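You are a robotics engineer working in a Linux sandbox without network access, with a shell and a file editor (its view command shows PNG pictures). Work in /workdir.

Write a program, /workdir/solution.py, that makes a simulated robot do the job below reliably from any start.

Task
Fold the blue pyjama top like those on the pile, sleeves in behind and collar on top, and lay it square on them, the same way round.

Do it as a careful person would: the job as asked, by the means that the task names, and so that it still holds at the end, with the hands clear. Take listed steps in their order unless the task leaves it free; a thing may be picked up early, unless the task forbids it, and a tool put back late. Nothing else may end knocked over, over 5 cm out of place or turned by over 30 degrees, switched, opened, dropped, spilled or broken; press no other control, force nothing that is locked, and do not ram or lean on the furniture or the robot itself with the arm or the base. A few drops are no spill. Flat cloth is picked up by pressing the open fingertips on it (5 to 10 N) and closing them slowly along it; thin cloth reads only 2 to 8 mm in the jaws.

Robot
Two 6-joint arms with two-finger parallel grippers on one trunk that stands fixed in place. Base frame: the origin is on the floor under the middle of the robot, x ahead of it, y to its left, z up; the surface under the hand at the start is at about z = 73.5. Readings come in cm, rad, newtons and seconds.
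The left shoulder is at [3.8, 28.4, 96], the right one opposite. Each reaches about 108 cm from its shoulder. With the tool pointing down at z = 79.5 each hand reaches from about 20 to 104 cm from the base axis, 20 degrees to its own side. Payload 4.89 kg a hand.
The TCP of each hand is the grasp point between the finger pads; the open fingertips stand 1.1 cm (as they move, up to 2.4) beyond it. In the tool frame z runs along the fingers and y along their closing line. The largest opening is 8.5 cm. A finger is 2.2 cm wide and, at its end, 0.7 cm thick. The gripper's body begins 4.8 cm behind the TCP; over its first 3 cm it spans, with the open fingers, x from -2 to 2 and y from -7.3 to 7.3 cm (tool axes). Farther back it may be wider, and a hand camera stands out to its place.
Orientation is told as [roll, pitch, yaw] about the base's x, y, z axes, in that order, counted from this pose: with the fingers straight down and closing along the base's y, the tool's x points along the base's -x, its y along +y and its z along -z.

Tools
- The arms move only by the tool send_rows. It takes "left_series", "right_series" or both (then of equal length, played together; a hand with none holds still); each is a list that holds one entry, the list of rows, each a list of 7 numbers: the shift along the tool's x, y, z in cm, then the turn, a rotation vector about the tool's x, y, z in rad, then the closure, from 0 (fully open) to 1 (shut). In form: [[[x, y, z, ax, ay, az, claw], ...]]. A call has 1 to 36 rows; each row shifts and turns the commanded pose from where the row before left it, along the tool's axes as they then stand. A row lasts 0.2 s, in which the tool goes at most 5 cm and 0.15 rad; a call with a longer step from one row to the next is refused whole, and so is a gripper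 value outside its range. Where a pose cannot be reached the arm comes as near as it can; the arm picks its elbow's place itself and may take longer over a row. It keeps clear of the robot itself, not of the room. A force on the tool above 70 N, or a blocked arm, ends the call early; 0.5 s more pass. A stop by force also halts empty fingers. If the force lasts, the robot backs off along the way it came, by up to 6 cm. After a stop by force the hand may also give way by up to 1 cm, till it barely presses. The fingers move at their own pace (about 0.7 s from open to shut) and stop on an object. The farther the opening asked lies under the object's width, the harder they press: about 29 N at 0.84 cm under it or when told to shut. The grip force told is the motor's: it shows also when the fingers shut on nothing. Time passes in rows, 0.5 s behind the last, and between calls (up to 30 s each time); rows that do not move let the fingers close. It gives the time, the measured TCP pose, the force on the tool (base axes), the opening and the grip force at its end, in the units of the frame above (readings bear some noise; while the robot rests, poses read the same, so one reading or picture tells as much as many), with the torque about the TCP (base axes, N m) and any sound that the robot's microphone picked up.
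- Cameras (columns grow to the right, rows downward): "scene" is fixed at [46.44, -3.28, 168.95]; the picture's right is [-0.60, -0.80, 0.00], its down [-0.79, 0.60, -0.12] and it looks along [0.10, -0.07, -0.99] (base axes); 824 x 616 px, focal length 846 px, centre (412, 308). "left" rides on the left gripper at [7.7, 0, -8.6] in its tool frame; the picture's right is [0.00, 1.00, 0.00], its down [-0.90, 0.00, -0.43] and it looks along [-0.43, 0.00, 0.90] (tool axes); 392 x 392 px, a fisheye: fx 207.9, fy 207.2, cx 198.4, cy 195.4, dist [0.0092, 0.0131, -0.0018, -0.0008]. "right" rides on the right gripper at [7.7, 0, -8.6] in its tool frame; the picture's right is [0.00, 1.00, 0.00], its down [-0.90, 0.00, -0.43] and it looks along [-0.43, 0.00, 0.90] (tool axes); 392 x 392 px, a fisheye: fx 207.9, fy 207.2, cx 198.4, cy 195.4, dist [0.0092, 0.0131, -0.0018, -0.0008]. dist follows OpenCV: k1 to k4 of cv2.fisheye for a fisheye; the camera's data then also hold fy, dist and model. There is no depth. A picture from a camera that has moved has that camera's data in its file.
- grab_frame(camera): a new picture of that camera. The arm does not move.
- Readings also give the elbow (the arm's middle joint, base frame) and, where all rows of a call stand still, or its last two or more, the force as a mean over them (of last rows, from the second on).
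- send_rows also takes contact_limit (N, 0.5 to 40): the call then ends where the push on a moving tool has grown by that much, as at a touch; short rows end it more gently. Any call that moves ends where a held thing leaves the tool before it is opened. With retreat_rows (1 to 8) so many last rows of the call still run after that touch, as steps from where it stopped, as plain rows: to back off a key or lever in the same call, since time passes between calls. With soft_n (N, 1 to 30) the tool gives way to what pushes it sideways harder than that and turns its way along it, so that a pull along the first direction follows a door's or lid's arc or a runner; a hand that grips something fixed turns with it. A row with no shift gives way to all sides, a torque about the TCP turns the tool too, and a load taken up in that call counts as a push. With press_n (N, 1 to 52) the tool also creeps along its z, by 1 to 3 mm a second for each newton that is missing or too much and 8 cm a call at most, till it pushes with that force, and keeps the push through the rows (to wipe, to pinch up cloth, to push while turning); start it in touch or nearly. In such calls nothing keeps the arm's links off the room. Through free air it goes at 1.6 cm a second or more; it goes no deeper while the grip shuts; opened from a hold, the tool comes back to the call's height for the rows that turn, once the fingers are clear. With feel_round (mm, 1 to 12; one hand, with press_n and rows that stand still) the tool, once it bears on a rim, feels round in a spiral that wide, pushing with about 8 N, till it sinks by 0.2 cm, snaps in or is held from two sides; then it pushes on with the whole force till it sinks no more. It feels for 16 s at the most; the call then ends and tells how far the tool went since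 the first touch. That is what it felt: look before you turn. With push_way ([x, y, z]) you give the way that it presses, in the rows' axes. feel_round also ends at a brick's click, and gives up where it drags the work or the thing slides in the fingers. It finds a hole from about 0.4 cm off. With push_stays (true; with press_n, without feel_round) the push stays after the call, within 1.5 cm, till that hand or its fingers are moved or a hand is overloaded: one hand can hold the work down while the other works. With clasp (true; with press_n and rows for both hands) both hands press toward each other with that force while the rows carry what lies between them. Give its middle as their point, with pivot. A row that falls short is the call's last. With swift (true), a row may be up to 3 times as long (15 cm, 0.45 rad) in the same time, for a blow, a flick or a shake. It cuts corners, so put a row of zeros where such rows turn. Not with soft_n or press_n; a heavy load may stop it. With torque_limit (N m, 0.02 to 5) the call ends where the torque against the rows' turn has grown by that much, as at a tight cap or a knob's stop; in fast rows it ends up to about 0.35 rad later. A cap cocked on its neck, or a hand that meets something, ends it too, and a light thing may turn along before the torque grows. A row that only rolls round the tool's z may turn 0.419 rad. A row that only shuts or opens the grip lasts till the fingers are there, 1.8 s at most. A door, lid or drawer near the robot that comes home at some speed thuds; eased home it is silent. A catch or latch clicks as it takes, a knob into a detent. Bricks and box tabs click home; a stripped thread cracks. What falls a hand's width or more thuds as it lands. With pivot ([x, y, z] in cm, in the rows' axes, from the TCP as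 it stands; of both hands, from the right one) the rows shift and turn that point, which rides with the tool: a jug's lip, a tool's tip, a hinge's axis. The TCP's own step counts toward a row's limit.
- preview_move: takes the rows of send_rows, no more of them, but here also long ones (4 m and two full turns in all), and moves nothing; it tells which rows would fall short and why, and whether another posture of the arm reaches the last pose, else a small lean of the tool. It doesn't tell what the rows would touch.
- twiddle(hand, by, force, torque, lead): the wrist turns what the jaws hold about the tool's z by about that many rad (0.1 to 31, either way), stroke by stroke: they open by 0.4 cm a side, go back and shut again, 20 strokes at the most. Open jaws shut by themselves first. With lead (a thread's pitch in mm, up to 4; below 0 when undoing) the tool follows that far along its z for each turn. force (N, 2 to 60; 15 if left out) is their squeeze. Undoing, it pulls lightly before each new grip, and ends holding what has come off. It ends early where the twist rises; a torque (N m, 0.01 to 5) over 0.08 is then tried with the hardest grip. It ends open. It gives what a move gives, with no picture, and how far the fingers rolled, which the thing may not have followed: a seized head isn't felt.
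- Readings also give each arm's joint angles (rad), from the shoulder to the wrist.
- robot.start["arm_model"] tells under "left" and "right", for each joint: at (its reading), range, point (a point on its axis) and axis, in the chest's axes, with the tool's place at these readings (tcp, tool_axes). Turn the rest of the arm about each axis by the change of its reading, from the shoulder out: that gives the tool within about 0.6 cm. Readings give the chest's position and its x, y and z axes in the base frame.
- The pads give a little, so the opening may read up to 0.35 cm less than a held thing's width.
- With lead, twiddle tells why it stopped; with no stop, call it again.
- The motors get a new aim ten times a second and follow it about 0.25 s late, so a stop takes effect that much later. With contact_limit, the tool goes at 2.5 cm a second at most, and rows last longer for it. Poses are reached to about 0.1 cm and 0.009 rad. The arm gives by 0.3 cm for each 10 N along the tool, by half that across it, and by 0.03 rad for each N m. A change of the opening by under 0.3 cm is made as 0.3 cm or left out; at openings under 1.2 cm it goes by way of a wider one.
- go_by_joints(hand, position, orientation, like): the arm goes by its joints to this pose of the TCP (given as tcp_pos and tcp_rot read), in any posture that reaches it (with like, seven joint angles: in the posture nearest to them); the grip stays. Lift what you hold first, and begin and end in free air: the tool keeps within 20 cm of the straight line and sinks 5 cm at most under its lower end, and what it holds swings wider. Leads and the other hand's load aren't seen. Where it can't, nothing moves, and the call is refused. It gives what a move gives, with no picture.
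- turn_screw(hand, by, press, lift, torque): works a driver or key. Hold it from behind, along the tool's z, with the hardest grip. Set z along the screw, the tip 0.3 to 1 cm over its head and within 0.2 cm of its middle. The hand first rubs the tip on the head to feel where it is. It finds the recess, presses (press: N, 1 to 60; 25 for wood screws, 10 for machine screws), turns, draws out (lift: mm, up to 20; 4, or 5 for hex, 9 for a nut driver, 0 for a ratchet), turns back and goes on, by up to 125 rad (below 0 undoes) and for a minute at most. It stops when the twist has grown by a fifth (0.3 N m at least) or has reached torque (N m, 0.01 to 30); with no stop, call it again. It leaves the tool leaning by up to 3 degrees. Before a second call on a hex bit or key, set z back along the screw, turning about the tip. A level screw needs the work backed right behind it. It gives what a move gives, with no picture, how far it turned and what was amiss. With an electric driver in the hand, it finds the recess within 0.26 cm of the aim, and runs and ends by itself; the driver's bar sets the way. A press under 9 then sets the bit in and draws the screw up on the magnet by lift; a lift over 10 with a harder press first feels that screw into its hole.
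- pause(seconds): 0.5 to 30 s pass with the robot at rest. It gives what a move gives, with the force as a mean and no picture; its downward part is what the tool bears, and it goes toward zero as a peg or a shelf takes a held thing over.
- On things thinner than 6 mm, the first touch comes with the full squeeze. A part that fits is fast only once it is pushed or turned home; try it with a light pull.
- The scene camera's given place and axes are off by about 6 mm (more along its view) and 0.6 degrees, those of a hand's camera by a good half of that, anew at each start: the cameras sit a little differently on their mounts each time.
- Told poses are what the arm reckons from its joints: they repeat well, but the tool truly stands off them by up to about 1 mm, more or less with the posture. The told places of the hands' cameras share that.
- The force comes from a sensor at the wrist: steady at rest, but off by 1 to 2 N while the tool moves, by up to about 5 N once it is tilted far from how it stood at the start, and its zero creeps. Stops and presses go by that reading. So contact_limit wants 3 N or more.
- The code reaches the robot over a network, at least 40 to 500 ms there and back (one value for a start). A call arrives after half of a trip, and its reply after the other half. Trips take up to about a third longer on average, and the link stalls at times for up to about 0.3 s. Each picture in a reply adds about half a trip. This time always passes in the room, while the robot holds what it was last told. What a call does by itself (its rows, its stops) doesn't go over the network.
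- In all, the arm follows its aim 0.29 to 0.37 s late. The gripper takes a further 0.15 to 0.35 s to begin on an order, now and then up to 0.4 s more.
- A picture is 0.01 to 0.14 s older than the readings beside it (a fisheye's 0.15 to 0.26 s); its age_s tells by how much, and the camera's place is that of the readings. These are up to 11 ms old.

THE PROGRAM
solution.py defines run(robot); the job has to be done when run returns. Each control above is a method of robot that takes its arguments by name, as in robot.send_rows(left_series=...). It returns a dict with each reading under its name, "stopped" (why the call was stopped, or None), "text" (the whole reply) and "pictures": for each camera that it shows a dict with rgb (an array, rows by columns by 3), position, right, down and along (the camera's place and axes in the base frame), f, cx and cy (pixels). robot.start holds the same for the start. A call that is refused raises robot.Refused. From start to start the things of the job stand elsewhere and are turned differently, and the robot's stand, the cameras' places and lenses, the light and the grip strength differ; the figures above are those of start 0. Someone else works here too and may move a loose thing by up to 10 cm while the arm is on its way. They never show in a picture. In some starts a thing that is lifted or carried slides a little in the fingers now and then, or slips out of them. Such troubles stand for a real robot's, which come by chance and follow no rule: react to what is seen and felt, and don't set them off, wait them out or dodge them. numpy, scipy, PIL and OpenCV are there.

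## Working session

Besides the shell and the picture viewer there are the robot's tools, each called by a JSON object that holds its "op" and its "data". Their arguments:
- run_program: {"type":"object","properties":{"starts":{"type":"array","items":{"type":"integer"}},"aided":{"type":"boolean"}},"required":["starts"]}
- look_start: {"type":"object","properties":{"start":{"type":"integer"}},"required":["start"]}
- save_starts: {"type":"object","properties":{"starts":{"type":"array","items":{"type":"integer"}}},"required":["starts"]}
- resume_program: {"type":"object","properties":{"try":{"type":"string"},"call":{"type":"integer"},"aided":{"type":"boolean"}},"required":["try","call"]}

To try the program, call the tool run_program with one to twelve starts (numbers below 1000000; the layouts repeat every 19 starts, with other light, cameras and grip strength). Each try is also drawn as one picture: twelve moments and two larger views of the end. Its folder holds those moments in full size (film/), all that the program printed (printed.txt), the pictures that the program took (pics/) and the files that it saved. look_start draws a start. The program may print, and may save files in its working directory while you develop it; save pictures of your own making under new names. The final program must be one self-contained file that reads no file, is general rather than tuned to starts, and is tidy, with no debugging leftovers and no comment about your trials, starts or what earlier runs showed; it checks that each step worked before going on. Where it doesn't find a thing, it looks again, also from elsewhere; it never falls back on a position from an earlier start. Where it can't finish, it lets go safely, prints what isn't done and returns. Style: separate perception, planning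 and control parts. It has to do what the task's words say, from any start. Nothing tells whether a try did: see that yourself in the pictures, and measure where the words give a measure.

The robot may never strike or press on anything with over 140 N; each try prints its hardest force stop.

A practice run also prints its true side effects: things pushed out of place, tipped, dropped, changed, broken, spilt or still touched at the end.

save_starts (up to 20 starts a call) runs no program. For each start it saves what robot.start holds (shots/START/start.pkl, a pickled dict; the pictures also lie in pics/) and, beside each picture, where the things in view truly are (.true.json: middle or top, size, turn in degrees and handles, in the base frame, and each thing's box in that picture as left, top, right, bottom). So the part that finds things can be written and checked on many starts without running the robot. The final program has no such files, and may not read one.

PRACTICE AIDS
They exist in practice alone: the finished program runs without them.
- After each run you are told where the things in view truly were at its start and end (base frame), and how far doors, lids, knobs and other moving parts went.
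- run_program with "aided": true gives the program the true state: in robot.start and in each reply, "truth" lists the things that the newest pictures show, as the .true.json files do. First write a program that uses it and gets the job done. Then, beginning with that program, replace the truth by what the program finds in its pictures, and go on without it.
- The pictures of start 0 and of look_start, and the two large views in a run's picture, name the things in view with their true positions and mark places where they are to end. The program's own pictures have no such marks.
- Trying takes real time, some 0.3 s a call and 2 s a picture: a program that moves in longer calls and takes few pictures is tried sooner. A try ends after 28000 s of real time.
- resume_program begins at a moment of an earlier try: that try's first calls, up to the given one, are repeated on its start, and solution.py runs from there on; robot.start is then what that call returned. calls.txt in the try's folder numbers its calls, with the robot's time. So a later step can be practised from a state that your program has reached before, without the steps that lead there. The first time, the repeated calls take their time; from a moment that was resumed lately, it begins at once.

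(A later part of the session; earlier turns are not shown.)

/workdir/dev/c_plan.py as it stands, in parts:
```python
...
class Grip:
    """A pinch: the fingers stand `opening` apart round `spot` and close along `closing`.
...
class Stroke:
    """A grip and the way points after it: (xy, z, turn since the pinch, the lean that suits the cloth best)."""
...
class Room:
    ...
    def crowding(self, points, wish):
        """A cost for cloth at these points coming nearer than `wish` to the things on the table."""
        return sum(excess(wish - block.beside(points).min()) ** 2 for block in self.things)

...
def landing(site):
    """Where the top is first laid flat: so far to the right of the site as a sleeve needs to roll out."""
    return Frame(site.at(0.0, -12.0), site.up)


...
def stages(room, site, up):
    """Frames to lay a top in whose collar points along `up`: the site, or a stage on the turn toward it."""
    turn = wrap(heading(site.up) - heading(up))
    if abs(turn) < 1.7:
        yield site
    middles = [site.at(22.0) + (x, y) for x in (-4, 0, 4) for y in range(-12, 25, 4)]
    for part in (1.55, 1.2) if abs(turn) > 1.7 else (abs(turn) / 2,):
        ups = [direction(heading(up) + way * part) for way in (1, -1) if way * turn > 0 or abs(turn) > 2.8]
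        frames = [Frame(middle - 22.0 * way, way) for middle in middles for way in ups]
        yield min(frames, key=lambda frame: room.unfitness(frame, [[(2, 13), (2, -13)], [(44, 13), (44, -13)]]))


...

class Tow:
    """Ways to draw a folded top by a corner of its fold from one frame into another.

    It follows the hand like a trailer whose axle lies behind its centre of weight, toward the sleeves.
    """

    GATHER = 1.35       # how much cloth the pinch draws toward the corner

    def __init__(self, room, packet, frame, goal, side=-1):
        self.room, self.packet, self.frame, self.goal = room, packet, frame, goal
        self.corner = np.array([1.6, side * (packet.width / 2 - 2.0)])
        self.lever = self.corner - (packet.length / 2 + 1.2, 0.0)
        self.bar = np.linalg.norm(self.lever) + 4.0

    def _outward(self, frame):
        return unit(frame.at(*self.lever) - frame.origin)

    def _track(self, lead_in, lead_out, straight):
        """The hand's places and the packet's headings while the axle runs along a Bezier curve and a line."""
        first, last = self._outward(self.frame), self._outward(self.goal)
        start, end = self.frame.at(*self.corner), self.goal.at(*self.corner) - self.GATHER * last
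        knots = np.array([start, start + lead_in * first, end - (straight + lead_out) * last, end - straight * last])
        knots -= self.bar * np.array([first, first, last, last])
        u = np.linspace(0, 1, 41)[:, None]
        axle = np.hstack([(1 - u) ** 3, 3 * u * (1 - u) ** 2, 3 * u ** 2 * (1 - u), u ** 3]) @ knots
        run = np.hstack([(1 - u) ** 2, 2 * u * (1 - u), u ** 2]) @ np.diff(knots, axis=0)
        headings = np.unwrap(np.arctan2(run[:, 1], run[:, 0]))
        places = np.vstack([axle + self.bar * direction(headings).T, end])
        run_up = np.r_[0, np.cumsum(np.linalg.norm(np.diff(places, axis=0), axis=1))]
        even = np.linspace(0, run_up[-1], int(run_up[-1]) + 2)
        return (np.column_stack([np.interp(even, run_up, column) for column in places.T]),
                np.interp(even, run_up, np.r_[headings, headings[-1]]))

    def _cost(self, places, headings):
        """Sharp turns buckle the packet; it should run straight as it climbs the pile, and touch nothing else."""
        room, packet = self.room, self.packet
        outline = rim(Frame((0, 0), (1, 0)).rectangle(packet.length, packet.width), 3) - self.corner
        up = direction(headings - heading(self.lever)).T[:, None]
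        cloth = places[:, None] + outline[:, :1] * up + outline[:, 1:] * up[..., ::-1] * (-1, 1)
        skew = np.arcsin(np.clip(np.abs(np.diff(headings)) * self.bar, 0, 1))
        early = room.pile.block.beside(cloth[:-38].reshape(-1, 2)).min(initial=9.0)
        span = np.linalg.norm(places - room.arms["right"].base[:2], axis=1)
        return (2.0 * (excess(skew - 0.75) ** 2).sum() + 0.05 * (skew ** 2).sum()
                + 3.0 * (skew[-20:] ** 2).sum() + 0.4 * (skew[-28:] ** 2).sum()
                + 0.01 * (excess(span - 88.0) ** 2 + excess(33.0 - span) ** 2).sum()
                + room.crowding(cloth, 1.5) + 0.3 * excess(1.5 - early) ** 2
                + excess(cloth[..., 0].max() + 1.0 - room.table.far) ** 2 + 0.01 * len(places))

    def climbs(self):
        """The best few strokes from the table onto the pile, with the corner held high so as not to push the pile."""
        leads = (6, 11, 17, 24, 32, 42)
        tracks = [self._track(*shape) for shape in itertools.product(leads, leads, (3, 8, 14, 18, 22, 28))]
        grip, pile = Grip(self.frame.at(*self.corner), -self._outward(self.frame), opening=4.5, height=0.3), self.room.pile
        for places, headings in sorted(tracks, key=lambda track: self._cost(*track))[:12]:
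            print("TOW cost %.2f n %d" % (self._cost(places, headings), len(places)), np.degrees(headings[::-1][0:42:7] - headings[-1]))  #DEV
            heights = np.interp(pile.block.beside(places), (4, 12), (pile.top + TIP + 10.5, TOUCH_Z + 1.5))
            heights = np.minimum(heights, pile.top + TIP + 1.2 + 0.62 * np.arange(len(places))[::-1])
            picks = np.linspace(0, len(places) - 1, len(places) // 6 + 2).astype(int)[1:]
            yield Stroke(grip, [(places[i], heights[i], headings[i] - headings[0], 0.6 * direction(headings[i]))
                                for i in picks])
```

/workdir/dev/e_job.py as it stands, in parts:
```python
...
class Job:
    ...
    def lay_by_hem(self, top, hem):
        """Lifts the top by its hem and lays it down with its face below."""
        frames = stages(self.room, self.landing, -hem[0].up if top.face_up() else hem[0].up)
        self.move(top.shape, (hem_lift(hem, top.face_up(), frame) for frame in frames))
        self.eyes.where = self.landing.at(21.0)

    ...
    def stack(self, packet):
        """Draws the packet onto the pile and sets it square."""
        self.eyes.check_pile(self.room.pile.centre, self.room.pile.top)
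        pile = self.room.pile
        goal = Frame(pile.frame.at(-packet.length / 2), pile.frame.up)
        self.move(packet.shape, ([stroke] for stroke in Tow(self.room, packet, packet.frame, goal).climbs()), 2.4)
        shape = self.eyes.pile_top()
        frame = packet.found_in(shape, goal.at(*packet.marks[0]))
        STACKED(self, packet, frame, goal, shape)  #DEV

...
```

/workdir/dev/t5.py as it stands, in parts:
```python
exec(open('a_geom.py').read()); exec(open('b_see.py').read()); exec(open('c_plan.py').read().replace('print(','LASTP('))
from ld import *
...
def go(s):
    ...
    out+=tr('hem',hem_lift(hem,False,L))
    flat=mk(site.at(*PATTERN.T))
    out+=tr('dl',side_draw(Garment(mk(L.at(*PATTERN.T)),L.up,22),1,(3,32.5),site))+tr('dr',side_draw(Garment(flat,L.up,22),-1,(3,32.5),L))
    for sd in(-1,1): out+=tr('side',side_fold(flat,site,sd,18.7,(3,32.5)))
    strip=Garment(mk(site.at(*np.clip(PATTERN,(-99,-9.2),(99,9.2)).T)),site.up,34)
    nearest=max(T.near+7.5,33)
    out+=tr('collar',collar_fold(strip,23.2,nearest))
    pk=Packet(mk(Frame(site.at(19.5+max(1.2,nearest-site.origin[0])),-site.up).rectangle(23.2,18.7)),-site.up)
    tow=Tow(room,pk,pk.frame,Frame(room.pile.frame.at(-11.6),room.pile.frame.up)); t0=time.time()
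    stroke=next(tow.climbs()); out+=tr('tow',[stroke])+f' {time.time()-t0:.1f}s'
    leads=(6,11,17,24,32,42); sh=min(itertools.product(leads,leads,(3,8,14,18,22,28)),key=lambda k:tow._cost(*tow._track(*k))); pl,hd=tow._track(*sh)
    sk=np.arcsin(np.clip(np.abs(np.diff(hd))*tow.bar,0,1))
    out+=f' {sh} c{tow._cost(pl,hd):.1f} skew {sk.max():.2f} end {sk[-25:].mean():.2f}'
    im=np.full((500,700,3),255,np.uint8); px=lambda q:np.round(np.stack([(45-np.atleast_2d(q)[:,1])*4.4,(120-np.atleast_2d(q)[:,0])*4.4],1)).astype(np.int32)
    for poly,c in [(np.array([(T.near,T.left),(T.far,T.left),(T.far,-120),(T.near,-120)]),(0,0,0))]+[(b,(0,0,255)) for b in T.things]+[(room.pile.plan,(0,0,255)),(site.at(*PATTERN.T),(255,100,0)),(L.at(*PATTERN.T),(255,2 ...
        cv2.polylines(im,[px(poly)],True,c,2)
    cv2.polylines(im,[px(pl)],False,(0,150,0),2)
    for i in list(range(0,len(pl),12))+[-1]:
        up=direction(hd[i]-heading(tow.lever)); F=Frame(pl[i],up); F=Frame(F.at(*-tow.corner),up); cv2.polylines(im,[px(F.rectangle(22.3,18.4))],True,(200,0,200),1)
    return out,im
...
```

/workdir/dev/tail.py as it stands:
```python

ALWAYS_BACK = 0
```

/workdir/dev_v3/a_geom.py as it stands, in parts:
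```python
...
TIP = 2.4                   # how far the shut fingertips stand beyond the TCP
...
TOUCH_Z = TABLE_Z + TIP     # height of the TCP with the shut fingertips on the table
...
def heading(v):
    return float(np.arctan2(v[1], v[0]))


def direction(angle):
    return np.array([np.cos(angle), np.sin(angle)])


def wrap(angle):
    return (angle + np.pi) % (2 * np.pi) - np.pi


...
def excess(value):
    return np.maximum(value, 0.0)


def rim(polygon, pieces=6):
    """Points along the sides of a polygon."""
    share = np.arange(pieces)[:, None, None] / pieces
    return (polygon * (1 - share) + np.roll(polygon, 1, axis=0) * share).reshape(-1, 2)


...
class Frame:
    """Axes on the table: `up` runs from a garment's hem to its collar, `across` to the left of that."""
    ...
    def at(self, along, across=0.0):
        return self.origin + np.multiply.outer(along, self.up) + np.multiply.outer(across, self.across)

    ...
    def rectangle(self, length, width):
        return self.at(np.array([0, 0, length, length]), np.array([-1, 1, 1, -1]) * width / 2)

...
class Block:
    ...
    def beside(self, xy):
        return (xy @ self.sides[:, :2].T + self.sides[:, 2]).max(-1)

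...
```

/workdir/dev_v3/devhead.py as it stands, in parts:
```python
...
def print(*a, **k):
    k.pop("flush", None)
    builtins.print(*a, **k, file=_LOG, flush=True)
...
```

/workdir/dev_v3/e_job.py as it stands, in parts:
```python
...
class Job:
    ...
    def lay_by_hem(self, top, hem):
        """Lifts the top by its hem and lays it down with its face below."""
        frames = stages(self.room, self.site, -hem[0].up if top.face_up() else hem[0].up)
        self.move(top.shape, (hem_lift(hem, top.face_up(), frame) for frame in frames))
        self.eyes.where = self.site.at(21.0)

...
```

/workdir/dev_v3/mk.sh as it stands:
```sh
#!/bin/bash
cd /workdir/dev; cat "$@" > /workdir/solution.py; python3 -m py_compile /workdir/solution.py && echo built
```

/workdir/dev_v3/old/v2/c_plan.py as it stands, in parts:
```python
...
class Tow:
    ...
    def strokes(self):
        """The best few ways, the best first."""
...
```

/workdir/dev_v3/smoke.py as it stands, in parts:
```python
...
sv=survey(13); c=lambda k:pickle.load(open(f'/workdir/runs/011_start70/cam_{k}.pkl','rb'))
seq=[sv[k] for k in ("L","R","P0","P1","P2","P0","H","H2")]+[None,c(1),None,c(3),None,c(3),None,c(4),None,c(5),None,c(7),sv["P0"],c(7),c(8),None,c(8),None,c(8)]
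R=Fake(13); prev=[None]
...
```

```bash
cd /workdir/dev; cat > ed.py <<'E'
def sub(f,a,b,n=1):
    s=open(f).read(); assert s.count(a)>=1,(f,a); s=s.replace(a,b) if n==0 else s.replace(a,b,n); open(f,'w').write(s)
def cut(f,a,b,new):
    s=open(f).read(); i=s.index(a); j=s.index(b,i) if b else len(s); open(f,'w').write(s[:i]+new+s[j:])
E
python3 - <<'E'
from ed import *
cut('c_plan.py','class Tow:',None,'''class Tow:
    """Ways to draw a folded top by a corner of its fold from the table onto the pile.

    It follows the hand like a trailer, the more closely the higher the corner is held.
    """

    GATHER = 1.35       # how much cloth the pinch draws toward the corner
    RAISED = 10.5       # how high over the pile the corner is held, so that the packet does not push it

    def __init__(self, room, packet, goal):
        self.room, self.packet, self.goal = room, packet, goal
        self.corner = np.array([1.6, 2.0 - packet.width / 2])
        self.lever = heading(self.corner - (packet.length / 2 + 0.5, 0.0))
        self.first, self.last = (heading(frame.up) + self.lever for frame in (packet.frame, goal))

    def _track(self, veer, lead_in, lead_out, straight):
        """The hand's places, heights and ways along a Bezier curve and a line, and the packet's headings."""
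        pile, last = self.room.pile, direction(self.last)
        start, end = self.packet.frame.at(*self.corner), self.goal.at(*self.corner) - self.GATHER * last
        knots = [start, start + lead_in * direction(self.first + veer), end - (straight + lead_out) * last, end - straight * last]
        u = np.linspace(0, 1, 41)[:, None]
        curve = np.vstack([np.hstack([(1 - u) ** 3, 3 * u * (1 - u) ** 2, 3 * u ** 2 * (1 - u), u ** 3]) @ knots, end])
        run = np.r_[0, np.cumsum(np.linalg.norm(np.diff(curve, axis=0), axis=1))]
        to_go = np.linspace(run[-1], 0, int(run[-1]) + 2)
        places = np.column_stack([np.interp(run[-1] - to_go, run, column) for column in curve.T])
        raised = np.maximum(np.interp(pile.block.beside(places), (4, 12), (1, 0)), np.interp(to_go, (42, 52), (1, 0)))
        heights = np.interp(raised, (0, 1), (TOUCH_Z + 1.5, pile.top + TIP + self.RAISED))
        heights = np.minimum(heights, pile.top + TIP + 1.2 + 0.62 * to_go)
        ways, headings = np.arctan2(*np.gradient(places, axis=0).T[::-1]), [self.first]
        for way, bar in zip(ways[1:], np.interp((heights - TOUCH_Z) ** 2, (0, 215), (21.0, 8.0))):
            headings.append(headings[-1] + np.sin(way - headings[-1]) / bar)
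        return places, heights, ways, np.array(headings)

    def _cost(self, places, heights, ways, headings):
        """Sharp turns buckle the packet; it should run straight as it climbs the pile, and touch nothing else."""
        room, packet = self.room, self.packet
        outline = rim(Frame((0, 0), (1, 0)).rectangle(packet.length, packet.width), 3) - self.corner
        up = direction(headings - self.lever).T[:, None]
        cloth = places[:, None] + outline[:, :1] * up + outline[:, 1:] * up[..., ::-1] * (-1, 1)
        skew = np.abs(wrap(ways - headings))
        early = room.pile.block.beside(cloth[heights < TOUCH_Z + 6].reshape(-1, 2)).min(initial=9.0)
        span = np.linalg.norm(places - room.arms["right"].base[:2], axis=1)
        return (2.0 * (excess(skew - 0.85) ** 2).sum() + 0.05 * (skew ** 2).sum() + 2.0 * (skew[-30:] ** 2).sum()
                + 0.02 * (excess(span - 86.0) ** 2 + excess(33.0 - span) ** 2).sum()
                + room.crowding(cloth, 1.5) + 0.3 * excess(1.5 - early) ** 2
                + excess(cloth[..., 0].max() + 2.0 - room.table.far) ** 2 + 0.01 * len(places))

    def climbs(self):
        """The best few strokes."""
        shapes = itertools.product((-0.3, -0.6, -0.9, -1.2), (12, 22, 34, 46), (8, 14, 22, 32), (20, 26, 32, 40))
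        grip = Grip(self.packet.frame.at(*self.corner), -direction(self.first), opening=4.5, height=0.3)
        for track in sorted((self._track(*shape) for shape in shapes), key=lambda track: self._cost(*track))[:12]:
            places, heights, _, headings = track
            print("TOW cost %.2f n %d" % (self._cost(*track), len(places)), np.degrees(wrap(headings[::-1][0:56:7] - self.last)), "lever %.1f" % np.degrees(wrap(self.lever + np.pi)))  #DEV
            self.dev = track  #DEV
            picks = np.linspace(0, len(places) - 1, len(places) // 6 + 2).astype(int)[1:]
            yield Stroke(grip, [(places[i], heights[i], headings[i] - self.first, 0.6 * direction(headings[i])) for i in picks])
''')
sub('e_job.py','Tow(self.room, packet, packet.frame, goal)','Tow(self.room, packet, goal)')
s=open('t5.py').read()
s=s.replace("Tow(room,pk,pk.frame,","Tow(room,pk,")
i=s.index("    leads=(6"); j=s.index("    im=np.full")
s=s[:i]+"    pl,_,w,hd=tow.dev; sk=np.abs(wrap(w-hd)); out+=f' c{tow._cost(*tow.dev):.1f} skew {sk.max():.2f} {np.degrees(wrap(hd[::-1][0:56:7]-tow.last)).round()}'\n"+s[j:]
s=s.replace("heading(tow.lever)","tow.lever")
open('t5.py','w').write(s)
E
time python3 t5.py
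```

```text
 0 n38 l33 site back 2 y -8 a 0.1 2.8s cuff:0.10 hem:0.81 dl:0.03 dr:0.09 side:0.13 side:0.13 collar:0.23 tow:1.26 1.4s c6.9 skew 0.99 [ 1.  2.  4. 10. 25. 55. 83. 99.]
 1 n29 l22 site back 2 y -24 a 0.1 3.2s cuff:0.22 hem:1.45 dl:0.03 dr:0.61 side:0.16 side:0.21 collar:1.24 tow:0.36 1.3s c5.6 skew 0.97 [ 1.  1.  2.  5. 13. 32. 70. 93.]
 2 n29 l32 site back 5 y -18 a 0.1 2.8s cuff:0.20 hem:0.89 dl:0.03 dr:0.28 side:0.13 side:0.13 collar:0.79 tow:0.34 1.4s c10.0 skew 1.24 [-1. -2. -4. -9. -2. 22. 62. 89.]
 3 n29 l22 site back 0 y -12 a 0.0 2.6s cuff:0.39 hem:1.02 dl:0.03 dr:0.19 side:0.13 side:0.13 collar:0.56 tow:0.48 1.6s c7.3 skew 0.98 [ 1.  2.  4.  9. 23. 52. 79. 98.]
 4 n24 l18 site back 0 y -18 a 0.0 3.0s cuff:0.89 hem:1.80 dl:0.03 dr:0.80 side:0.31 side:0.25 collar:1.08 tow:0.54 1.9s c6.5 skew 1.08 [ 0.  0.  0.  1.  2. 11. 31. 49.]
 5 n34 l28 site back 2 y -18 a 0.1 2.7s cuff:0.10 hem:1.40 dl:0.03 dr:0.30 side:0.13 side:0.13 collar:0.56 tow:0.33 1.5s c5.9 skew 1.02 [ 1.  1.  2.  5. 13. 33. 73. 97.]
 6 n19 l32 site back 4 y -16 a 0.0 3.5s cuff:1.33 hem:1.89 dl:0.04 dr:0.79 side:0.32 side:0.21 collar:0.73 tow:0.42 1.5s c5.4 skew 0.93 [ 1.  1.  2.  4. 10. 26. 60. 83.]
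 7 n29 l13 site back 0 y -14 a 0.0 1.9s cuff:0.58 hem:1.06 dl:0.09 dr:0.20 side:0.13 side:0.27 collar:1.29 tow:0.50 1.4s c11.1 skew 1.11 [ 3.  5.  9. 23. 36. 47. 62. 75.]
 8 n34 l18 site back 1 y -20 a 0.0 1.6s cuff:0.22 hem:1.37 dl:0.03 dr:0.33 side:0.13 side:0.13 collar:0.77 tow:0.97 1.2s c7.3 skew 0.86 [  1.   2.   4.  10.  26.  58.  93. 109.]
 9 n24 l28 site back 1 y -14 a 0.0 1.1s cuff:0.66 hem:1.38 dl:0.03 dr:0.56 side:0.16 side:0.13 collar:0.86 tow:0.44 1.9s c10.6 skew 0.96 [  3.   5.  10.  24.  48.  75. 101. 117.]
10 n19 l33 site back 3 y -14 a 0.0 1.8s cuff:1.55 hem:12.12 dl:0.04 dr:0.82 side:0.25 side:0.18 collar:0.70 tow:1.35 0.3s c8.3 skew 0.87 [  1.   2.   4.   9.  23.  53.  91. 114.]
11 n34 l27 site back 2 y -18 a 0.1 1.9s cuff:0.10 hem:1.40 dl:0.03 dr:0.31 side:0.13 side:0.13 collar:0.56 tow:0.81 1.9s c5.6 skew 0.82 [ 1.  1.  3.  7. 17. 41. 71. 90.]
12 n39 l33 site back 2 y -14 a 0.1 2.4s cuff:0.10 hem:1.31 dl:0.03 dr:0.19 side:0.13 side:0.13 collar:0.29 tow:0.40 1.2s c10.2 skew 1.15 [  1.   1.   2.   6.  15.  36.  78. 105.]
13 n29 l33 site back 4 y -20 a 0.1 2.3s cuff:0.22 hem:0.98 dl:0.03 dr:0.33 side:0.13 side:0.13 collar:0.84 tow:0.58 2.0s c5.4 skew 0.93 [ 1.  1.  2.  4. 11. 28. 64. 87.]
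14 n19 l32 site back 4 y -18 a 0.1 2.2s cuff:0.64 hem:1.14 dl:0.04 dr:0.69 side:0.23 side:0.22 collar:0.93 tow:0.41 0.9s c14.3 skew 1.44 [ -2.  -3.  -5. -12.  -4.  22.  66.  95.]
15 n39 l13 site back 0 y -12 a 0.0 2.3s cuff:0.20 hem:1.37 dl:0.27 dr:0.09 side:0.13 side:0.39 collar:0.71 tow:0.82 2.0s c10.2 skew 1.16 [  2.   3.   5.  12.  30.  64.  89. 100.]
16 n29 l22 site back 3 y -24 a 0.1 2.9s cuff:0.23 hem:1.45 dl:0.03 dr:0.61 side:0.16 side:0.18 collar:1.72 tow:0.55 0.5s c6.3 skew 0.85 [  1.   2.   3.   9.  21.  50.  88. 110.]
17 n39 l32 site back 1 y -8 a 0.0 1.6s cuff:0.11 hem:1.30 dl:0.03 dr:0.09 side:0.13 side:0.13 collar:0.27 tow:0.84 0.3s c6.3 skew 1.09 [  1.   1.   2.   6.  15.  36.  77. 102.]
18 n39 l3 site back 0 y -22 a 0.0 1.5s cuff:1.61 hem:inf dl:0.18 dr:0.41 side:0.13 side:0.38 collar:2.56 tow:1.67 0.5s c6.0 skew 0.93 [ 2.  3.  6. 15. 25. 34. 49. 62.]
real	1m15.033s
user	2m23.805s
sys	0m2.358s
```

View /workdir/v/a.jpg

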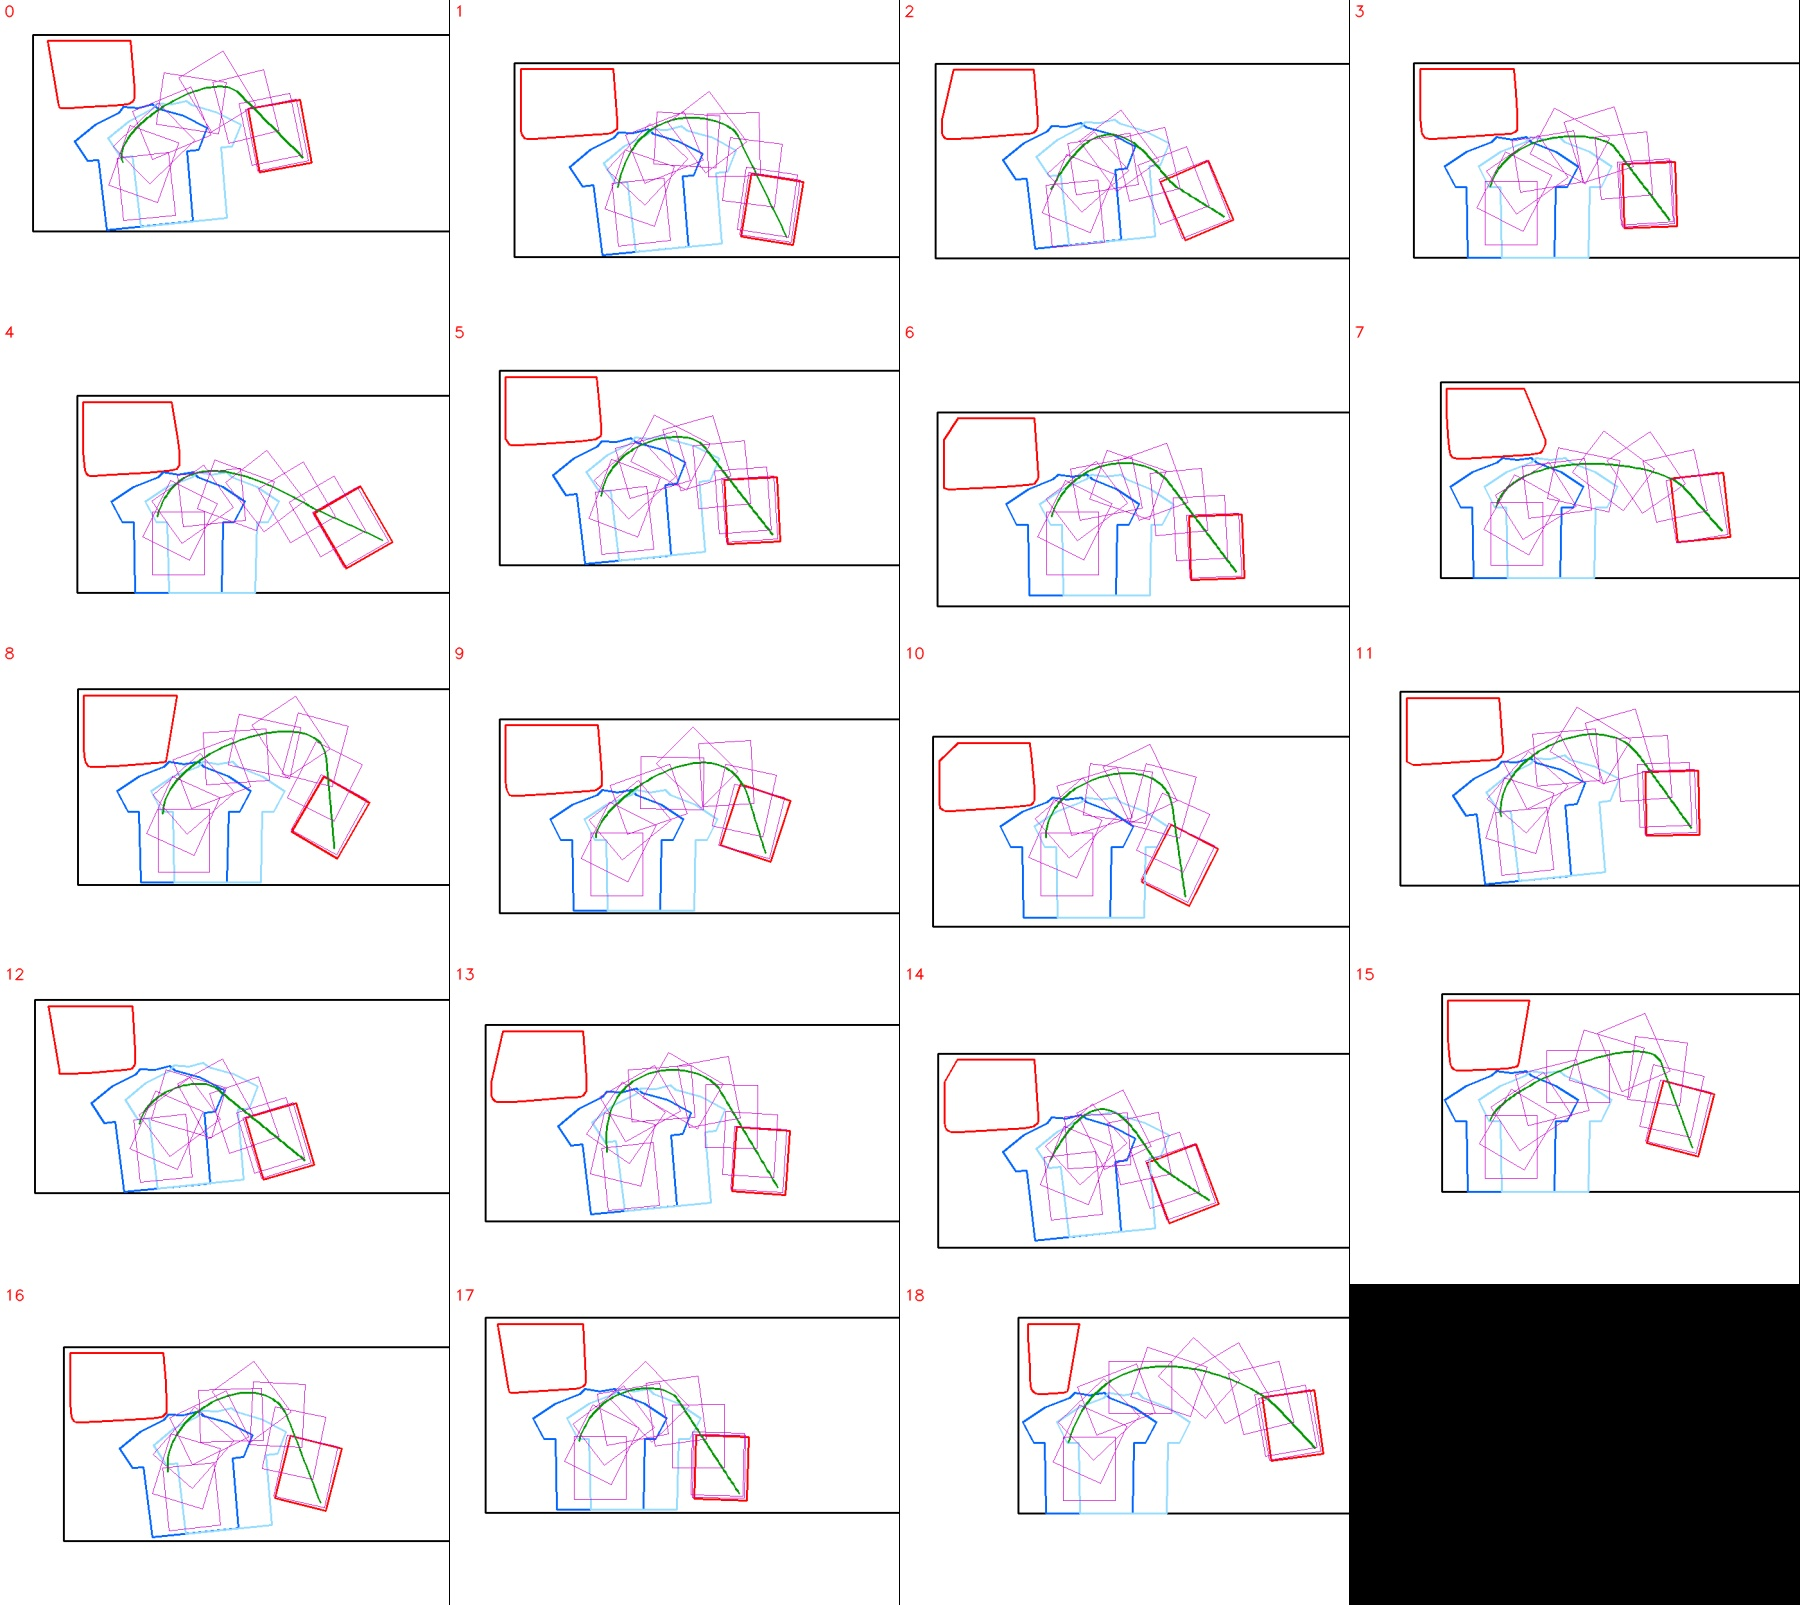

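```bash
cd /workdir/dev; python3 - <<'E'
from ed import *
sub('c_plan.py','''"""Frames to lay a top in whose collar points along `up`: the site, or a stage on the turn toward it."""''','''"""Frames to lay a top in whose collar points along `up`: landing and site, or a stage on the turn toward them."""''')
sub('c_plan.py','        yield site\n','        yield from (landing(site), site)\n')
sub('e_job.py','stages(self.room, self.landing,','stages(self.room, self.site,')
sub('c_plan.py','(-0.3, -0.6, -0.9, -1.2), (12, 22, 34, 46), (8, 14, 22, 32), (20, 26, 32, 40)','(0.0, -0.3, -0.6, -0.9, -1.2), (12, 22, 34, 46), (8, 14, 22, 32), (20, 26, 32, 40)')
sub('smoke.py','("L","R","P0","P1","P2","P0","H","H2")]+[None,c(1),None,c(3),None,c(3),None,c(4),None,c(5),None,c(7),sv["P0"],c(7),c(8),None,c(8),None,c(8)]','("L","R","P0","P1","P2","P1","P2","P0","H","H2")]+[None,c(1),None,c(3),None,c(3),None,c(3),None,c(3),None,c(4),None,c(5),None,c(7),sv["P0"],c(7),c(8),None,c(8),None,c(8)]')
E
./mk.sh a_geom.py devhead.py b_see.py c_plan.py d_ctl.py e_job.py tail.py; python3 smoke.py; grep -v "  mv" /tmp/sm_start70/log.txt | cut -c1-200; cat fake.py
```

```text
built
10.55718994140625 0
MOUNT 4 [-0.07  0.06  0.03  0.01 -0.04 -0.18  1.51] 76.87
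PILE [ 50.4  -65.21] -4.0 22.8 x 18.9 top 77.7 []
SITE [ 32.6 -20. ] 0.09999999999999999 table [28.6 98.2 32.6] [(array([70.8, -3. ]), array([96. , 30.4]))]
VIEW 1 area 267 [51.31 -4.93] []
PLAN twists 1 cost 0.22
VIEW 2 area 976 [ 48.6 -15.1] []
FLAT [ 63.99 -13.99] -3.11 L 30.5 w 31.0 flat 0.582 marks 1 [28.23 23.64] [ 27.52 -19.76]
PLAN twists 1 cost 0.21
Trying again: the top has been moved.
VIEW 3 area 1325 [ 52.54 -16.3 ] []
FLAT [ 31.99 -16.9 ] -0.00 L 42.2 w 31.0 flat 0.928 marks 0 [31.71 23.04] [ 35.08 -16.14]
PLAN twists 1 cost 0.33
VIEW 4 area 1325 [ 52.54 -16.3 ] []
FLAT [ 31.99 -16.9 ] -0.00 L 42.2 w 31.0 flat 0.928 marks 0 [31.71 23.04] [ 35.08 -16.14]
PLAN twists 1 cost 0.33
VIEW 5 area 1078 [ 52.64 -13.22] []
PLAN twists 1 cost 0.11
VIEW 6 area 797 [ 52.05 -17.5 ] []
PLAN twists 1 cost 0.15
Not done: the loose top is not to be seen.
"""Kinematic stand-in for the robot: checks rows and replays a drawn top view."""
import pickle, numpy as np
from scipy.spatial.transform import Rotation
class Fake:
    class Refused(Exception): pass
    def __init__(s, start):
        s.start=pickle.load(open(f'/workdir/shots/{start}/start.pkl','rb')); s.r=dict(s.start); s.t=0
        s.P={h:np.array(s.r[h+'_tcp_pos']) for h in('left','right')}
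        s.R={h:Rotation.from_euler('xyz',s.r[h+'_tcp_rot']).as_matrix()@np.diag([-1.,1,-1]) for h in s.P}
    def send_rows(s, **k):
        for h in s.P:
            for row in k.get(h+'_series',[[]])[0]:
                assert np.linalg.norm(row[:3])<=5 and np.linalg.norm(row[3:6])<=0.15 and 0<=row[6]<=1,row
                s.P[h]=s.P[h]+s.R[h]@row[:3]; s.R[h]=s.R[h]@Rotation.from_rotvec(row[3:6]).as_matrix(); s.r[h+'_finger_gap']=round(max(0.4,8.5*(1-row[6])),2)
            s.r[h+'_tcp_pos']=list(s.P[h]); s.r[h+'_tcp_rot']=list(Rotation.from_matrix(s.R[h]@np.diag([-1.,1,-1])).as_euler('xyz'))
        n=max(len(k.get(h+'_series',[[]])[0]) for h in s.P); assert 0<n<=36
        s.t+=0.2*n+0.7; s.r['time']=s.t
        return dict(s.r)
    def grab_frame(s, camera): return dict(s.r)
```

```bash
cd /workdir/dev; printf '\nALWAYS_BACK = START in (22, 30, 33, 36, 38)\n' > tail.py; ./mk.sh a_geom.py devhead.py b_see.py c_plan.py d_ctl.py e_job.py tail.py
```

```text
built
```

{"op": "run_program", "data": {"starts": [22,28,30,31,33,35,36,37,34,38,29,27], "aided": true}}

```text
start 22: the program ran to its end; ended at 251 s after 124 calls; force stops 0; side effects: none; picture: runs/020_start22/film.png
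truly, at the start (base frame, cm): blue pyjama top middle [51.9, -14.5, 77.0], its own corners (two of the hem, then the upper outer ends) [[54.2, -18.5, 73.8], [53.2, -14.4, 73.6], [56.6, -7.4, 73.6], [43.3, -20.4, 73.6]], the middle of its top edge [48.4, -10.2, 74.1], 21% lying open; folded pyjama top middle [50.8, -61.0, 76.6], turned -88.0 degrees; folded pyjama top middle [50.7, -60.6, 74.5], turned -91.0 degrees; cover of the grey paperback book middle [83.0, 37.0, 106.9], turned to -0.0 degrees (shut 0.0, open 180.0); front half of the grey paperback book middle [83.0, 37.0, 106.4], turned to -0.0 degrees (shut 0.0, open 180.0); grey paperback book middle [83.0, 37.0, 105.5], turned -84.0 degrees; laundry tub middle [83.7, 4.0, 75.7], turned -86.0 degrees
truly, at the end (base frame, cm): blue pyjama top middle [49.5, -60.0, 78.9], its own corners (two of the hem, then the upper outer ends) [[56.6, -53.9, 78.6], [56.1, -61.8, 78.5], [51.0, -62.0, 78.9], [51.4, -54.6, 78.5]], the middle of its top edge [61.9, -60.6, 77.8], 31% lying open; folded pyjama top middle [50.8, -61.1, 76.6], turned -90.0 degrees
truly, parts that move: cover of the grey paperback book turns from 0 (shut) to 180 (open) degrees: -0 at the start, -0 to -0 on the way, -0 at the end; front half of the grey paperback book turns from 0 (shut) to 180 (open) degrees: -0 at the start, -0 to -0 on the way, -0 at the end

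start 28: the program ran to its end; ended at 306 s after 152 calls; force stops 0; side effects: none; picture: runs/020_start28/film.png
truly, at the start (base frame, cm): blue pyjama top middle [48.9, -7.7, 77.0], its own corners (two of the hem, then the upper outer ends) [[50.5, -12.1, 73.8], [50.2, -7.9, 73.6], [54.9, -1.6, 73.6], [39.4, -11.9, 73.6]], the middle of its top edge [46.3, -2.8, 74.2], 20% lying open; folded pyjama top middle [56.1, -63.2, 76.6], turned -108.0 degrees; folded pyjama top middle [55.9, -62.7, 74.5], turned -111.0 degrees; laundry tub middle [78.7, 9.0, 75.7], turned -86.0 degrees
truly, at the end (base frame, cm): blue pyjama top middle [54.2, -60.9, 78.7], its own corners (two of the hem, then the upper outer ends) [[60.5, -56.7, 78.6], [59.3, -64.5, 78.5], [57.4, -63.1, 79.1], [58.3, -63.4, 79.8]], the middle of its top edge [66.8, -62.3, 78.3], 32% lying open; cover of the grey paperback book middle [78.0, 42.0, 106.9], turned to -0.0 degrees (shut 0.0, open 180.0); front half of the grey paperback book middle [78.0, 42.0, 106.4], turned to -0.0 degrees (shut 0.0, open 180.0); grey paperback book middle [78.0, 42.0, 105.5], turned -84.0 degrees
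truly, parts that move: cover of the grey paperback book turns from 0 (shut) to 180 (open) degrees: -0 at the start, -0 to -0 on the way, -0 at the end; front half of the grey paperback book turns from 0 (shut) to 180 (open) degrees: -0 at the start, -0 to -0 on the way, -0 at the end

start 30: the program ran to its end; ended at 292 s after 123 calls; force stops 0; side effects: none; picture: runs/020_start30/film.png
truly, at the start (base frame, cm): blue pyjama top middle [53.5, -12.6, 77.0], its own corners (two of the hem, then the upper outer ends) [[55.3, -16.9, 73.8], [54.8, -12.8, 73.6], [59.3, -6.3, 73.6], [44.1, -17.2, 73.6]], the middle of its top edge [50.8, -7.8, 74.1], 21% lying open; folded pyjama top middle [63.2, -69.3, 76.6], turned -89.0 degrees; cover of the grey paperback book middle [88.0, 42.0, 106.9], turned to -0.0 degrees (shut 0.0, open 180.0); front half of the grey paperback book middle [88.0, 42.0, 106.4], turned to -0.0 degrees (shut 0.0, open 180.0); grey paperback book middle [88.0, 42.0, 105.5], turned -84.0 degrees; folded pyjama top middle [63.0, -69.0, 74.5], turned -92.0 degrees; laundry tub middle [88.7, 9.0, 75.7], turned -86.0 degrees
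truly, at the end (base frame, cm): blue pyjama top middle [62.2, -68.3, 78.8], its own corners (two of the hem, then the upper outer ends) [[69.8, -62.9, 78.5], [68.5, -73.0, 79.2], [65.3, -67.9, 78.9], [63.1, -70.6, 79.3]], the middle of its top edge [74.5, -68.2, 77.8], 31% lying open
truly, parts that move: cover of the grey paperback book turns from 0 (shut) to 180 (open) degrees: -0 at the start, -0 to -0 on the way, -0 at the end; front half of the grey paperback book turns from 0 (shut) to 180 (open) degrees: -0 at the start, -0 to -0 on the way, -0 at the end

start 31: the program ran to its end; ended at 298 s after 157 calls; force stops 0; side effects: none; picture: runs/020_start31/film.png
truly, at the start (base frame, cm): blue pyjama top middle [62.2, -2.2, 77.0], its own corners (two of the hem, then the upper outer ends) [[64.1, -6.4, 73.8], [63.5, -2.2, 73.6], [67.6, 4.5, 73.6], [53.0, -7.2, 73.6]], the middle of its top edge [59.1, 2.5, 74.2], 20% lying open; folded pyjama top middle [56.5, -54.4, 76.6], turned -74.0 degrees; folded pyjama top middle [56.4, -53.6, 74.5], turned -77.0 degrees
truly, at the end (base frame, cm): blue pyjama top middle [55.9, -53.6, 78.9], its own corners (two of the hem, then the upper outer ends) [[61.7, -46.0, 78.4], [63.7, -54.1, 78.5], [55.4, -55.7, 78.2], [56.4, -50.4, 78.7]], the middle of its top edge [67.1, -49.7, 77.5], 30% lying open; folded pyjama top middle [56.3, -54.7, 76.6], turned -74.0 degrees; folded pyjama top middle [56.3, -53.7, 74.5], turned -77.0 degrees

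start 33: the program ran to its end; ended at 324 s after 160 calls; force stops 0; side effects: none; picture: runs/020_start33/film.png
truly, at the start (base frame, cm): blue pyjama top middle [39.5, -2.9, 77.0], its own corners (two of the hem, then the upper outer ends) [[41.8, -6.9, 73.8], [40.8, -2.8, 73.6], [44.2, 4.3, 73.6], [30.9, -8.8, 73.6]], the middle of its top edge [36.0, 1.4, 74.2], 20% lying open; folded pyjama top middle [41.6, -55.1, 76.6], turned -69.0 degrees; folded pyjama top middle [41.3, -54.7, 74.5], turned -72.0 degrees; cover of the grey paperback book middle [73.0, 47.0, 106.9], turned to -0.0 degrees (shut 0.0, open 180.0); front half of the grey paperback book middle [73.0, 47.0, 106.4], turned to -0.0 degrees (shut 0.0, open 180.0); grey paperback book middle [73.0, 47.0, 105.5], turned -84.0 degrees; laundry tub middle [73.7, 14.0, 75.7], turned -86.0 degrees
truly, at the end (base frame, cm): blue pyjama top middle [41.0, -54.0, 78.8], its own corners (two of the hem, then the upper outer ends) [[43.6, -45.3, 78.4], [47.7, -54.6, 78.5], [39.0, -53.4, 79.3], [45.9, -53.6, 79.6]], the middle of its top edge [52.6, -48.7, 76.8], 30% lying open; cover of the grey paperback book middle [73.0, 47.0, 106.9], turned to -0.0 degrees (shut 0.0, open 180.0); front half of the grey paperback book middle [73.0, 47.0, 106.4], turned to -0.0 degrees (shut 0.0, open 180.0); grey paperback book middle [73.0, 47.0, 105.5], turned -84.0 degrees; folded pyjama top middle [41.6, -55.1, 76.6], turned -69.0 degrees; folded pyjama top middle [41.3, -54.7, 74.5], turned -72.0 degrees
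truly, parts that move: cover of the grey paperback book turns from 0 (shut) to 180 (open) degrees: -0 at the start, -0 to -0 on the way, -0 at the end; front half of the grey paperback book turns from 0 (shut) to 180 (open) degrees: -0 at the start, -0 to -0 on the way, -0 at the end

start 35: the program ran to its end; ended at 309 s after 142 calls; force stops 0; side effects: none; picture: runs/020_start35/film.png
truly, at the start (base frame, cm): blue pyjama top middle [54.1, -12.5, 77.0], its own corners (two of the hem, then the upper outer ends) [[53.1, -17.0, 73.8], [55.1, -13.3, 73.6], [62.4, -10.5, 73.6], [43.8, -10.9, 73.6]], the middle of its top edge [54.5, -6.9, 74.1], 21% lying open; folded pyjama top middle [53.2, -64.1, 76.6], turned -104.0 degrees; folded pyjama top middle [53.0, -63.9, 74.5], turned -106.0 degrees; laundry tub middle [83.7, 4.0, 75.7], turned -86.0 degrees; grey paperback book middle [83.0, 37.0, 105.5], turned -84.0 degrees; front half of the grey paperback book middle [83.0, 37.0, 106.4], turned to -0.0 degrees (shut 0.0, open 180.0); cover of the grey paperback book middle [83.0, 37.0, 106.9], turned to -0.0 degrees (shut 0.0, open 180.0)
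truly, at the end (base frame, cm): blue pyjama top middle [51.3, -60.9, 78.8], its own corners (two of the hem, then the upper outer ends) [[58.6, -54.8, 78.3], [58.3, -63.4, 78.7], [55.8, -57.8, 78.7], [53.4, -56.2, 78.5]], the middle of its top edge [63.0, -61.7, 77.8], 30% lying open
truly, parts that move: front half of the grey paperback book turns from 0 (shut) to 180 (open) degrees: -0 at the start, -0 to -0 on the way, -0 at the end; cover of the grey paperback book turns from 0 (shut) to 180 (open) degrees: -0 at the start, -0 to -0 on the way, -0 at the end

start 36: the program ran to its end; ended at 293 s after 150 calls; force stops 0; side effects: none; picture: runs/020_start36/film.png
truly, at the start (base frame, cm): blue pyjama top middle [65.8, -14.7, 77.0], its own corners (two of the hem, then the upper outer ends) [[67.3, -19.1, 73.8], [67.1, -14.9, 73.6], [72.0, -8.7, 73.6], [56.1, -18.6, 73.6]], the middle of its top edge [63.4, -9.7, 74.1], 20% lying open; folded pyjama top middle [55.1, -51.1, 76.6], turned -92.0 degrees; folded pyjama top middle [54.9, -51.0, 74.5], turned -95.0 degrees
truly, at the end (base frame, cm): blue pyjama top middle [53.8, -50.0, 78.9], its own corners (two of the hem, then the upper outer ends) [[59.7, -44.0, 78.8], [59.0, -53.3, 78.4], [55.8, -53.3, 78.6], [58.8, -53.1, 79.8]], the middle of its top edge [66.6, -48.4, 77.8], 31% lying open; folded pyjama top middle [55.1, -51.1, 76.6], turned -92.0 degrees; folded pyjama top middle [54.9, -51.0, 74.5], turned -95.0 degrees

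start 37: the program ran to its end; ended at 315 s after 132 calls; force stops 0; side effects: none; picture: runs/020_start37/film.png
truly, at the start (base frame, cm): blue pyjama top middle [60.8, -42.9, 77.0], its own corners (two of the hem, then the upper outer ends) [[60.8, -47.6, 73.8], [62.0, -43.6, 73.6], [68.5, -39.2, 73.6], [50.4, -43.7, 73.6]], the middle of its top edge [60.0, -37.5, 74.1], 21% lying open
truly, at the end (base frame, cm): blue pyjama top middle [68.0, -93.4, 78.7], its own corners (two of the hem, then the upper outer ends) [[73.4, -86.9, 78.6], [73.9, -95.6, 79.0], [72.3, -88.8, 78.2], [71.1, -94.9, 79.4]], the middle of its top edge [80.4, -91.0, 77.8], 32% lying open
truly, parts that move: cover of the grey paperback book turns from 0 (shut) to 180 (open) degrees: -0 at the start, -0 to -0 on the way, -0 at the end; front half of the grey paperback book turns from 0 (shut) to 180 (open) degrees: -0 at the start, -0 to -0 on the way, -0 at the end

start 34: the program ran to its end; ended at 277 s after 124 calls; force stops 0; side effects: none; picture: runs/020_start34/film.png
truly, at the start (base frame, cm): blue pyjama top middle [64.6, -24.6, 77.0], its own corners (two of the hem, then the upper outer ends) [[66.6, -28.7, 73.8], [65.9, -24.6, 73.6], [70.0, -17.9, 73.6], [55.5, -29.7, 73.6]], the middle of its top edge [61.6, -20.0, 74.1], 20% lying open; folded pyjama top middle [65.5, -72.1, 76.6], turned -105.0 degrees; folded pyjama top middle [65.3, -71.9, 74.5], turned -107.0 degrees
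truly, at the end (base frame, cm): blue pyjama top middle [64.1, -71.7, 78.8], its own corners (two of the hem, then the upper outer ends) [[72.1, -67.5, 78.6], [68.0, -76.9, 78.6], [67.9, -69.7, 78.4], [66.1, -73.1, 78.6]], the middle of its top edge [76.6, -74.9, 77.8], 33% lying open
truly, parts that move: cover of the grey paperback book turns from 0 (shut) to 180 (open) degrees: -0 at the start, -0 to -0 on the way, -0 at the end; front half of the grey paperback book turns from 0 (shut) to 180 (open) degrees: -0 at the start, -0 to -0 on the way, -0 at the end

start 38: the program ran to its end; ended at 345 s after 160 calls; force stops 1, the hardest at 70 N; side effects: none; picture: runs/020_start38/film.png
truly, at the start (base frame, cm): blue pyjama top middle [66.6, -9.2, 77.0], its own corners (two of the hem, then the upper outer ends) [[67.8, -13.7, 73.8], [67.9, -9.5, 73.6], [73.1, -3.6, 73.6], [56.7, -12.7, 73.6]], the middle of its top edge [64.4, -4.1, 74.1], 21% lying open; folded pyjama top middle [72.1, -53.6, 76.6], turned -80.0 degrees; folded pyjama top middle [72.0, -52.6, 74.5], turned -82.0 degrees
truly, at the end (base frame, cm): blue pyjama top middle [70.2, -53.9, 78.9], its own corners (two of the hem, then the upper outer ends) [[75.4, -45.4, 78.4], [77.6, -56.5, 78.4], [71.1, -51.4, 78.2], [76.3, -55.0, 78.7]], the middle of its top edge [82.7, -51.5, 77.8], 31% lying open

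start 29: the program ran to its end; ended at 315 s after 143 calls; force stops 0; side effects: none; picture: runs/020_start29/film.png
truly, at the start (base frame, cm): blue pyjama top middle [39.3, -14.1, 77.0], its own corners (two of the hem, then the upper outer ends) [[38.5, -18.7, 73.8], [40.4, -15.0, 73.6], [47.6, -11.9, 73.6], [28.9, -13.0, 73.6]], the middle of its top edge [39.5, -8.6, 74.2], 20% lying open; folded pyjama top middle [41.4, -53.8, 76.6], turned -117.0 degrees; folded pyjama top middle [41.2, -53.0, 74.5], turned -119.0 degrees; laundry tub middle [73.7, 14.0, 75.7], turned -86.0 degrees; cover of the grey paperback book middle [73.0, 47.0, 106.9], turned to -0.0 degrees (shut 0.0, open 180.0); front half of the grey paperback book middle [73.0, 47.0, 106.4], turned to -0.0 degrees (shut 0.0, open 180.0); grey paperback book middle [73.0, 47.0, 105.5], turned -84.0 degrees
truly, at the end (base frame, cm): blue pyjama top middle [40.9, -51.9, 78.8], its own corners (two of the hem, then the upper outer ends) [[50.8, -50.3, 78.6], [47.5, -57.7, 78.5], [41.0, -53.6, 78.1], [42.7, -55.4, 79.5]], the middle of its top edge [51.7, -56.1, 77.8], 29% lying open; cover of the grey paperback book middle [73.0, 47.0, 106.9], turned to -0.0 degrees (shut 0.0, open 180.0); front half of the grey paperback book middle [73.0, 47.0, 106.4], turned to -0.0 degrees (shut 0.0, open 180.0); grey paperback book middle [73.0, 47.0, 105.5], turned -84.0 degrees; folded pyjama top middle [41.4, -53.9, 76.6], turned -117.0 degrees; folded pyjama top middle [41.2, -53.0, 74.5], turned -120.0 degrees
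truly, parts that move: cover of the grey paperback book turns from 0 (shut) to 180 (open) degrees: -0 at the start, -0 to -0 on the way, -0 at the end; front half of the grey paperback book turns from 0 (shut) to 180 (open) degrees: -0 at the start, -0 to -0 on the way, -0 at the end

start 27: the program ran to its end; ended at 294 s after 144 calls; force stops 0; side effects: none; picture: runs/020_start27/film.png
truly, at the start (base frame, cm): blue pyjama top middle [57.6, -18.6, 77.0], its own corners (two of the hem, then the upper outer ends) [[58.4, -23.2, 73.8], [58.8, -19.1, 73.6], [64.6, -13.7, 73.6], [47.4, -21.1, 73.6]], the middle of its top edge [55.9, -13.4, 74.1], 20% lying open
truly, at the end (base frame, cm): blue pyjama top middle [53.4, -72.8, 78.8], its own corners (two of the hem, then the upper outer ends) [[62.9, -69.9, 78.5], [57.3, -78.1, 78.4], [53.4, -75.8, 78.3], [56.0, -77.5, 79.7]], the middle of its top edge [64.6, -78.0, 77.8], 32% lying open
```

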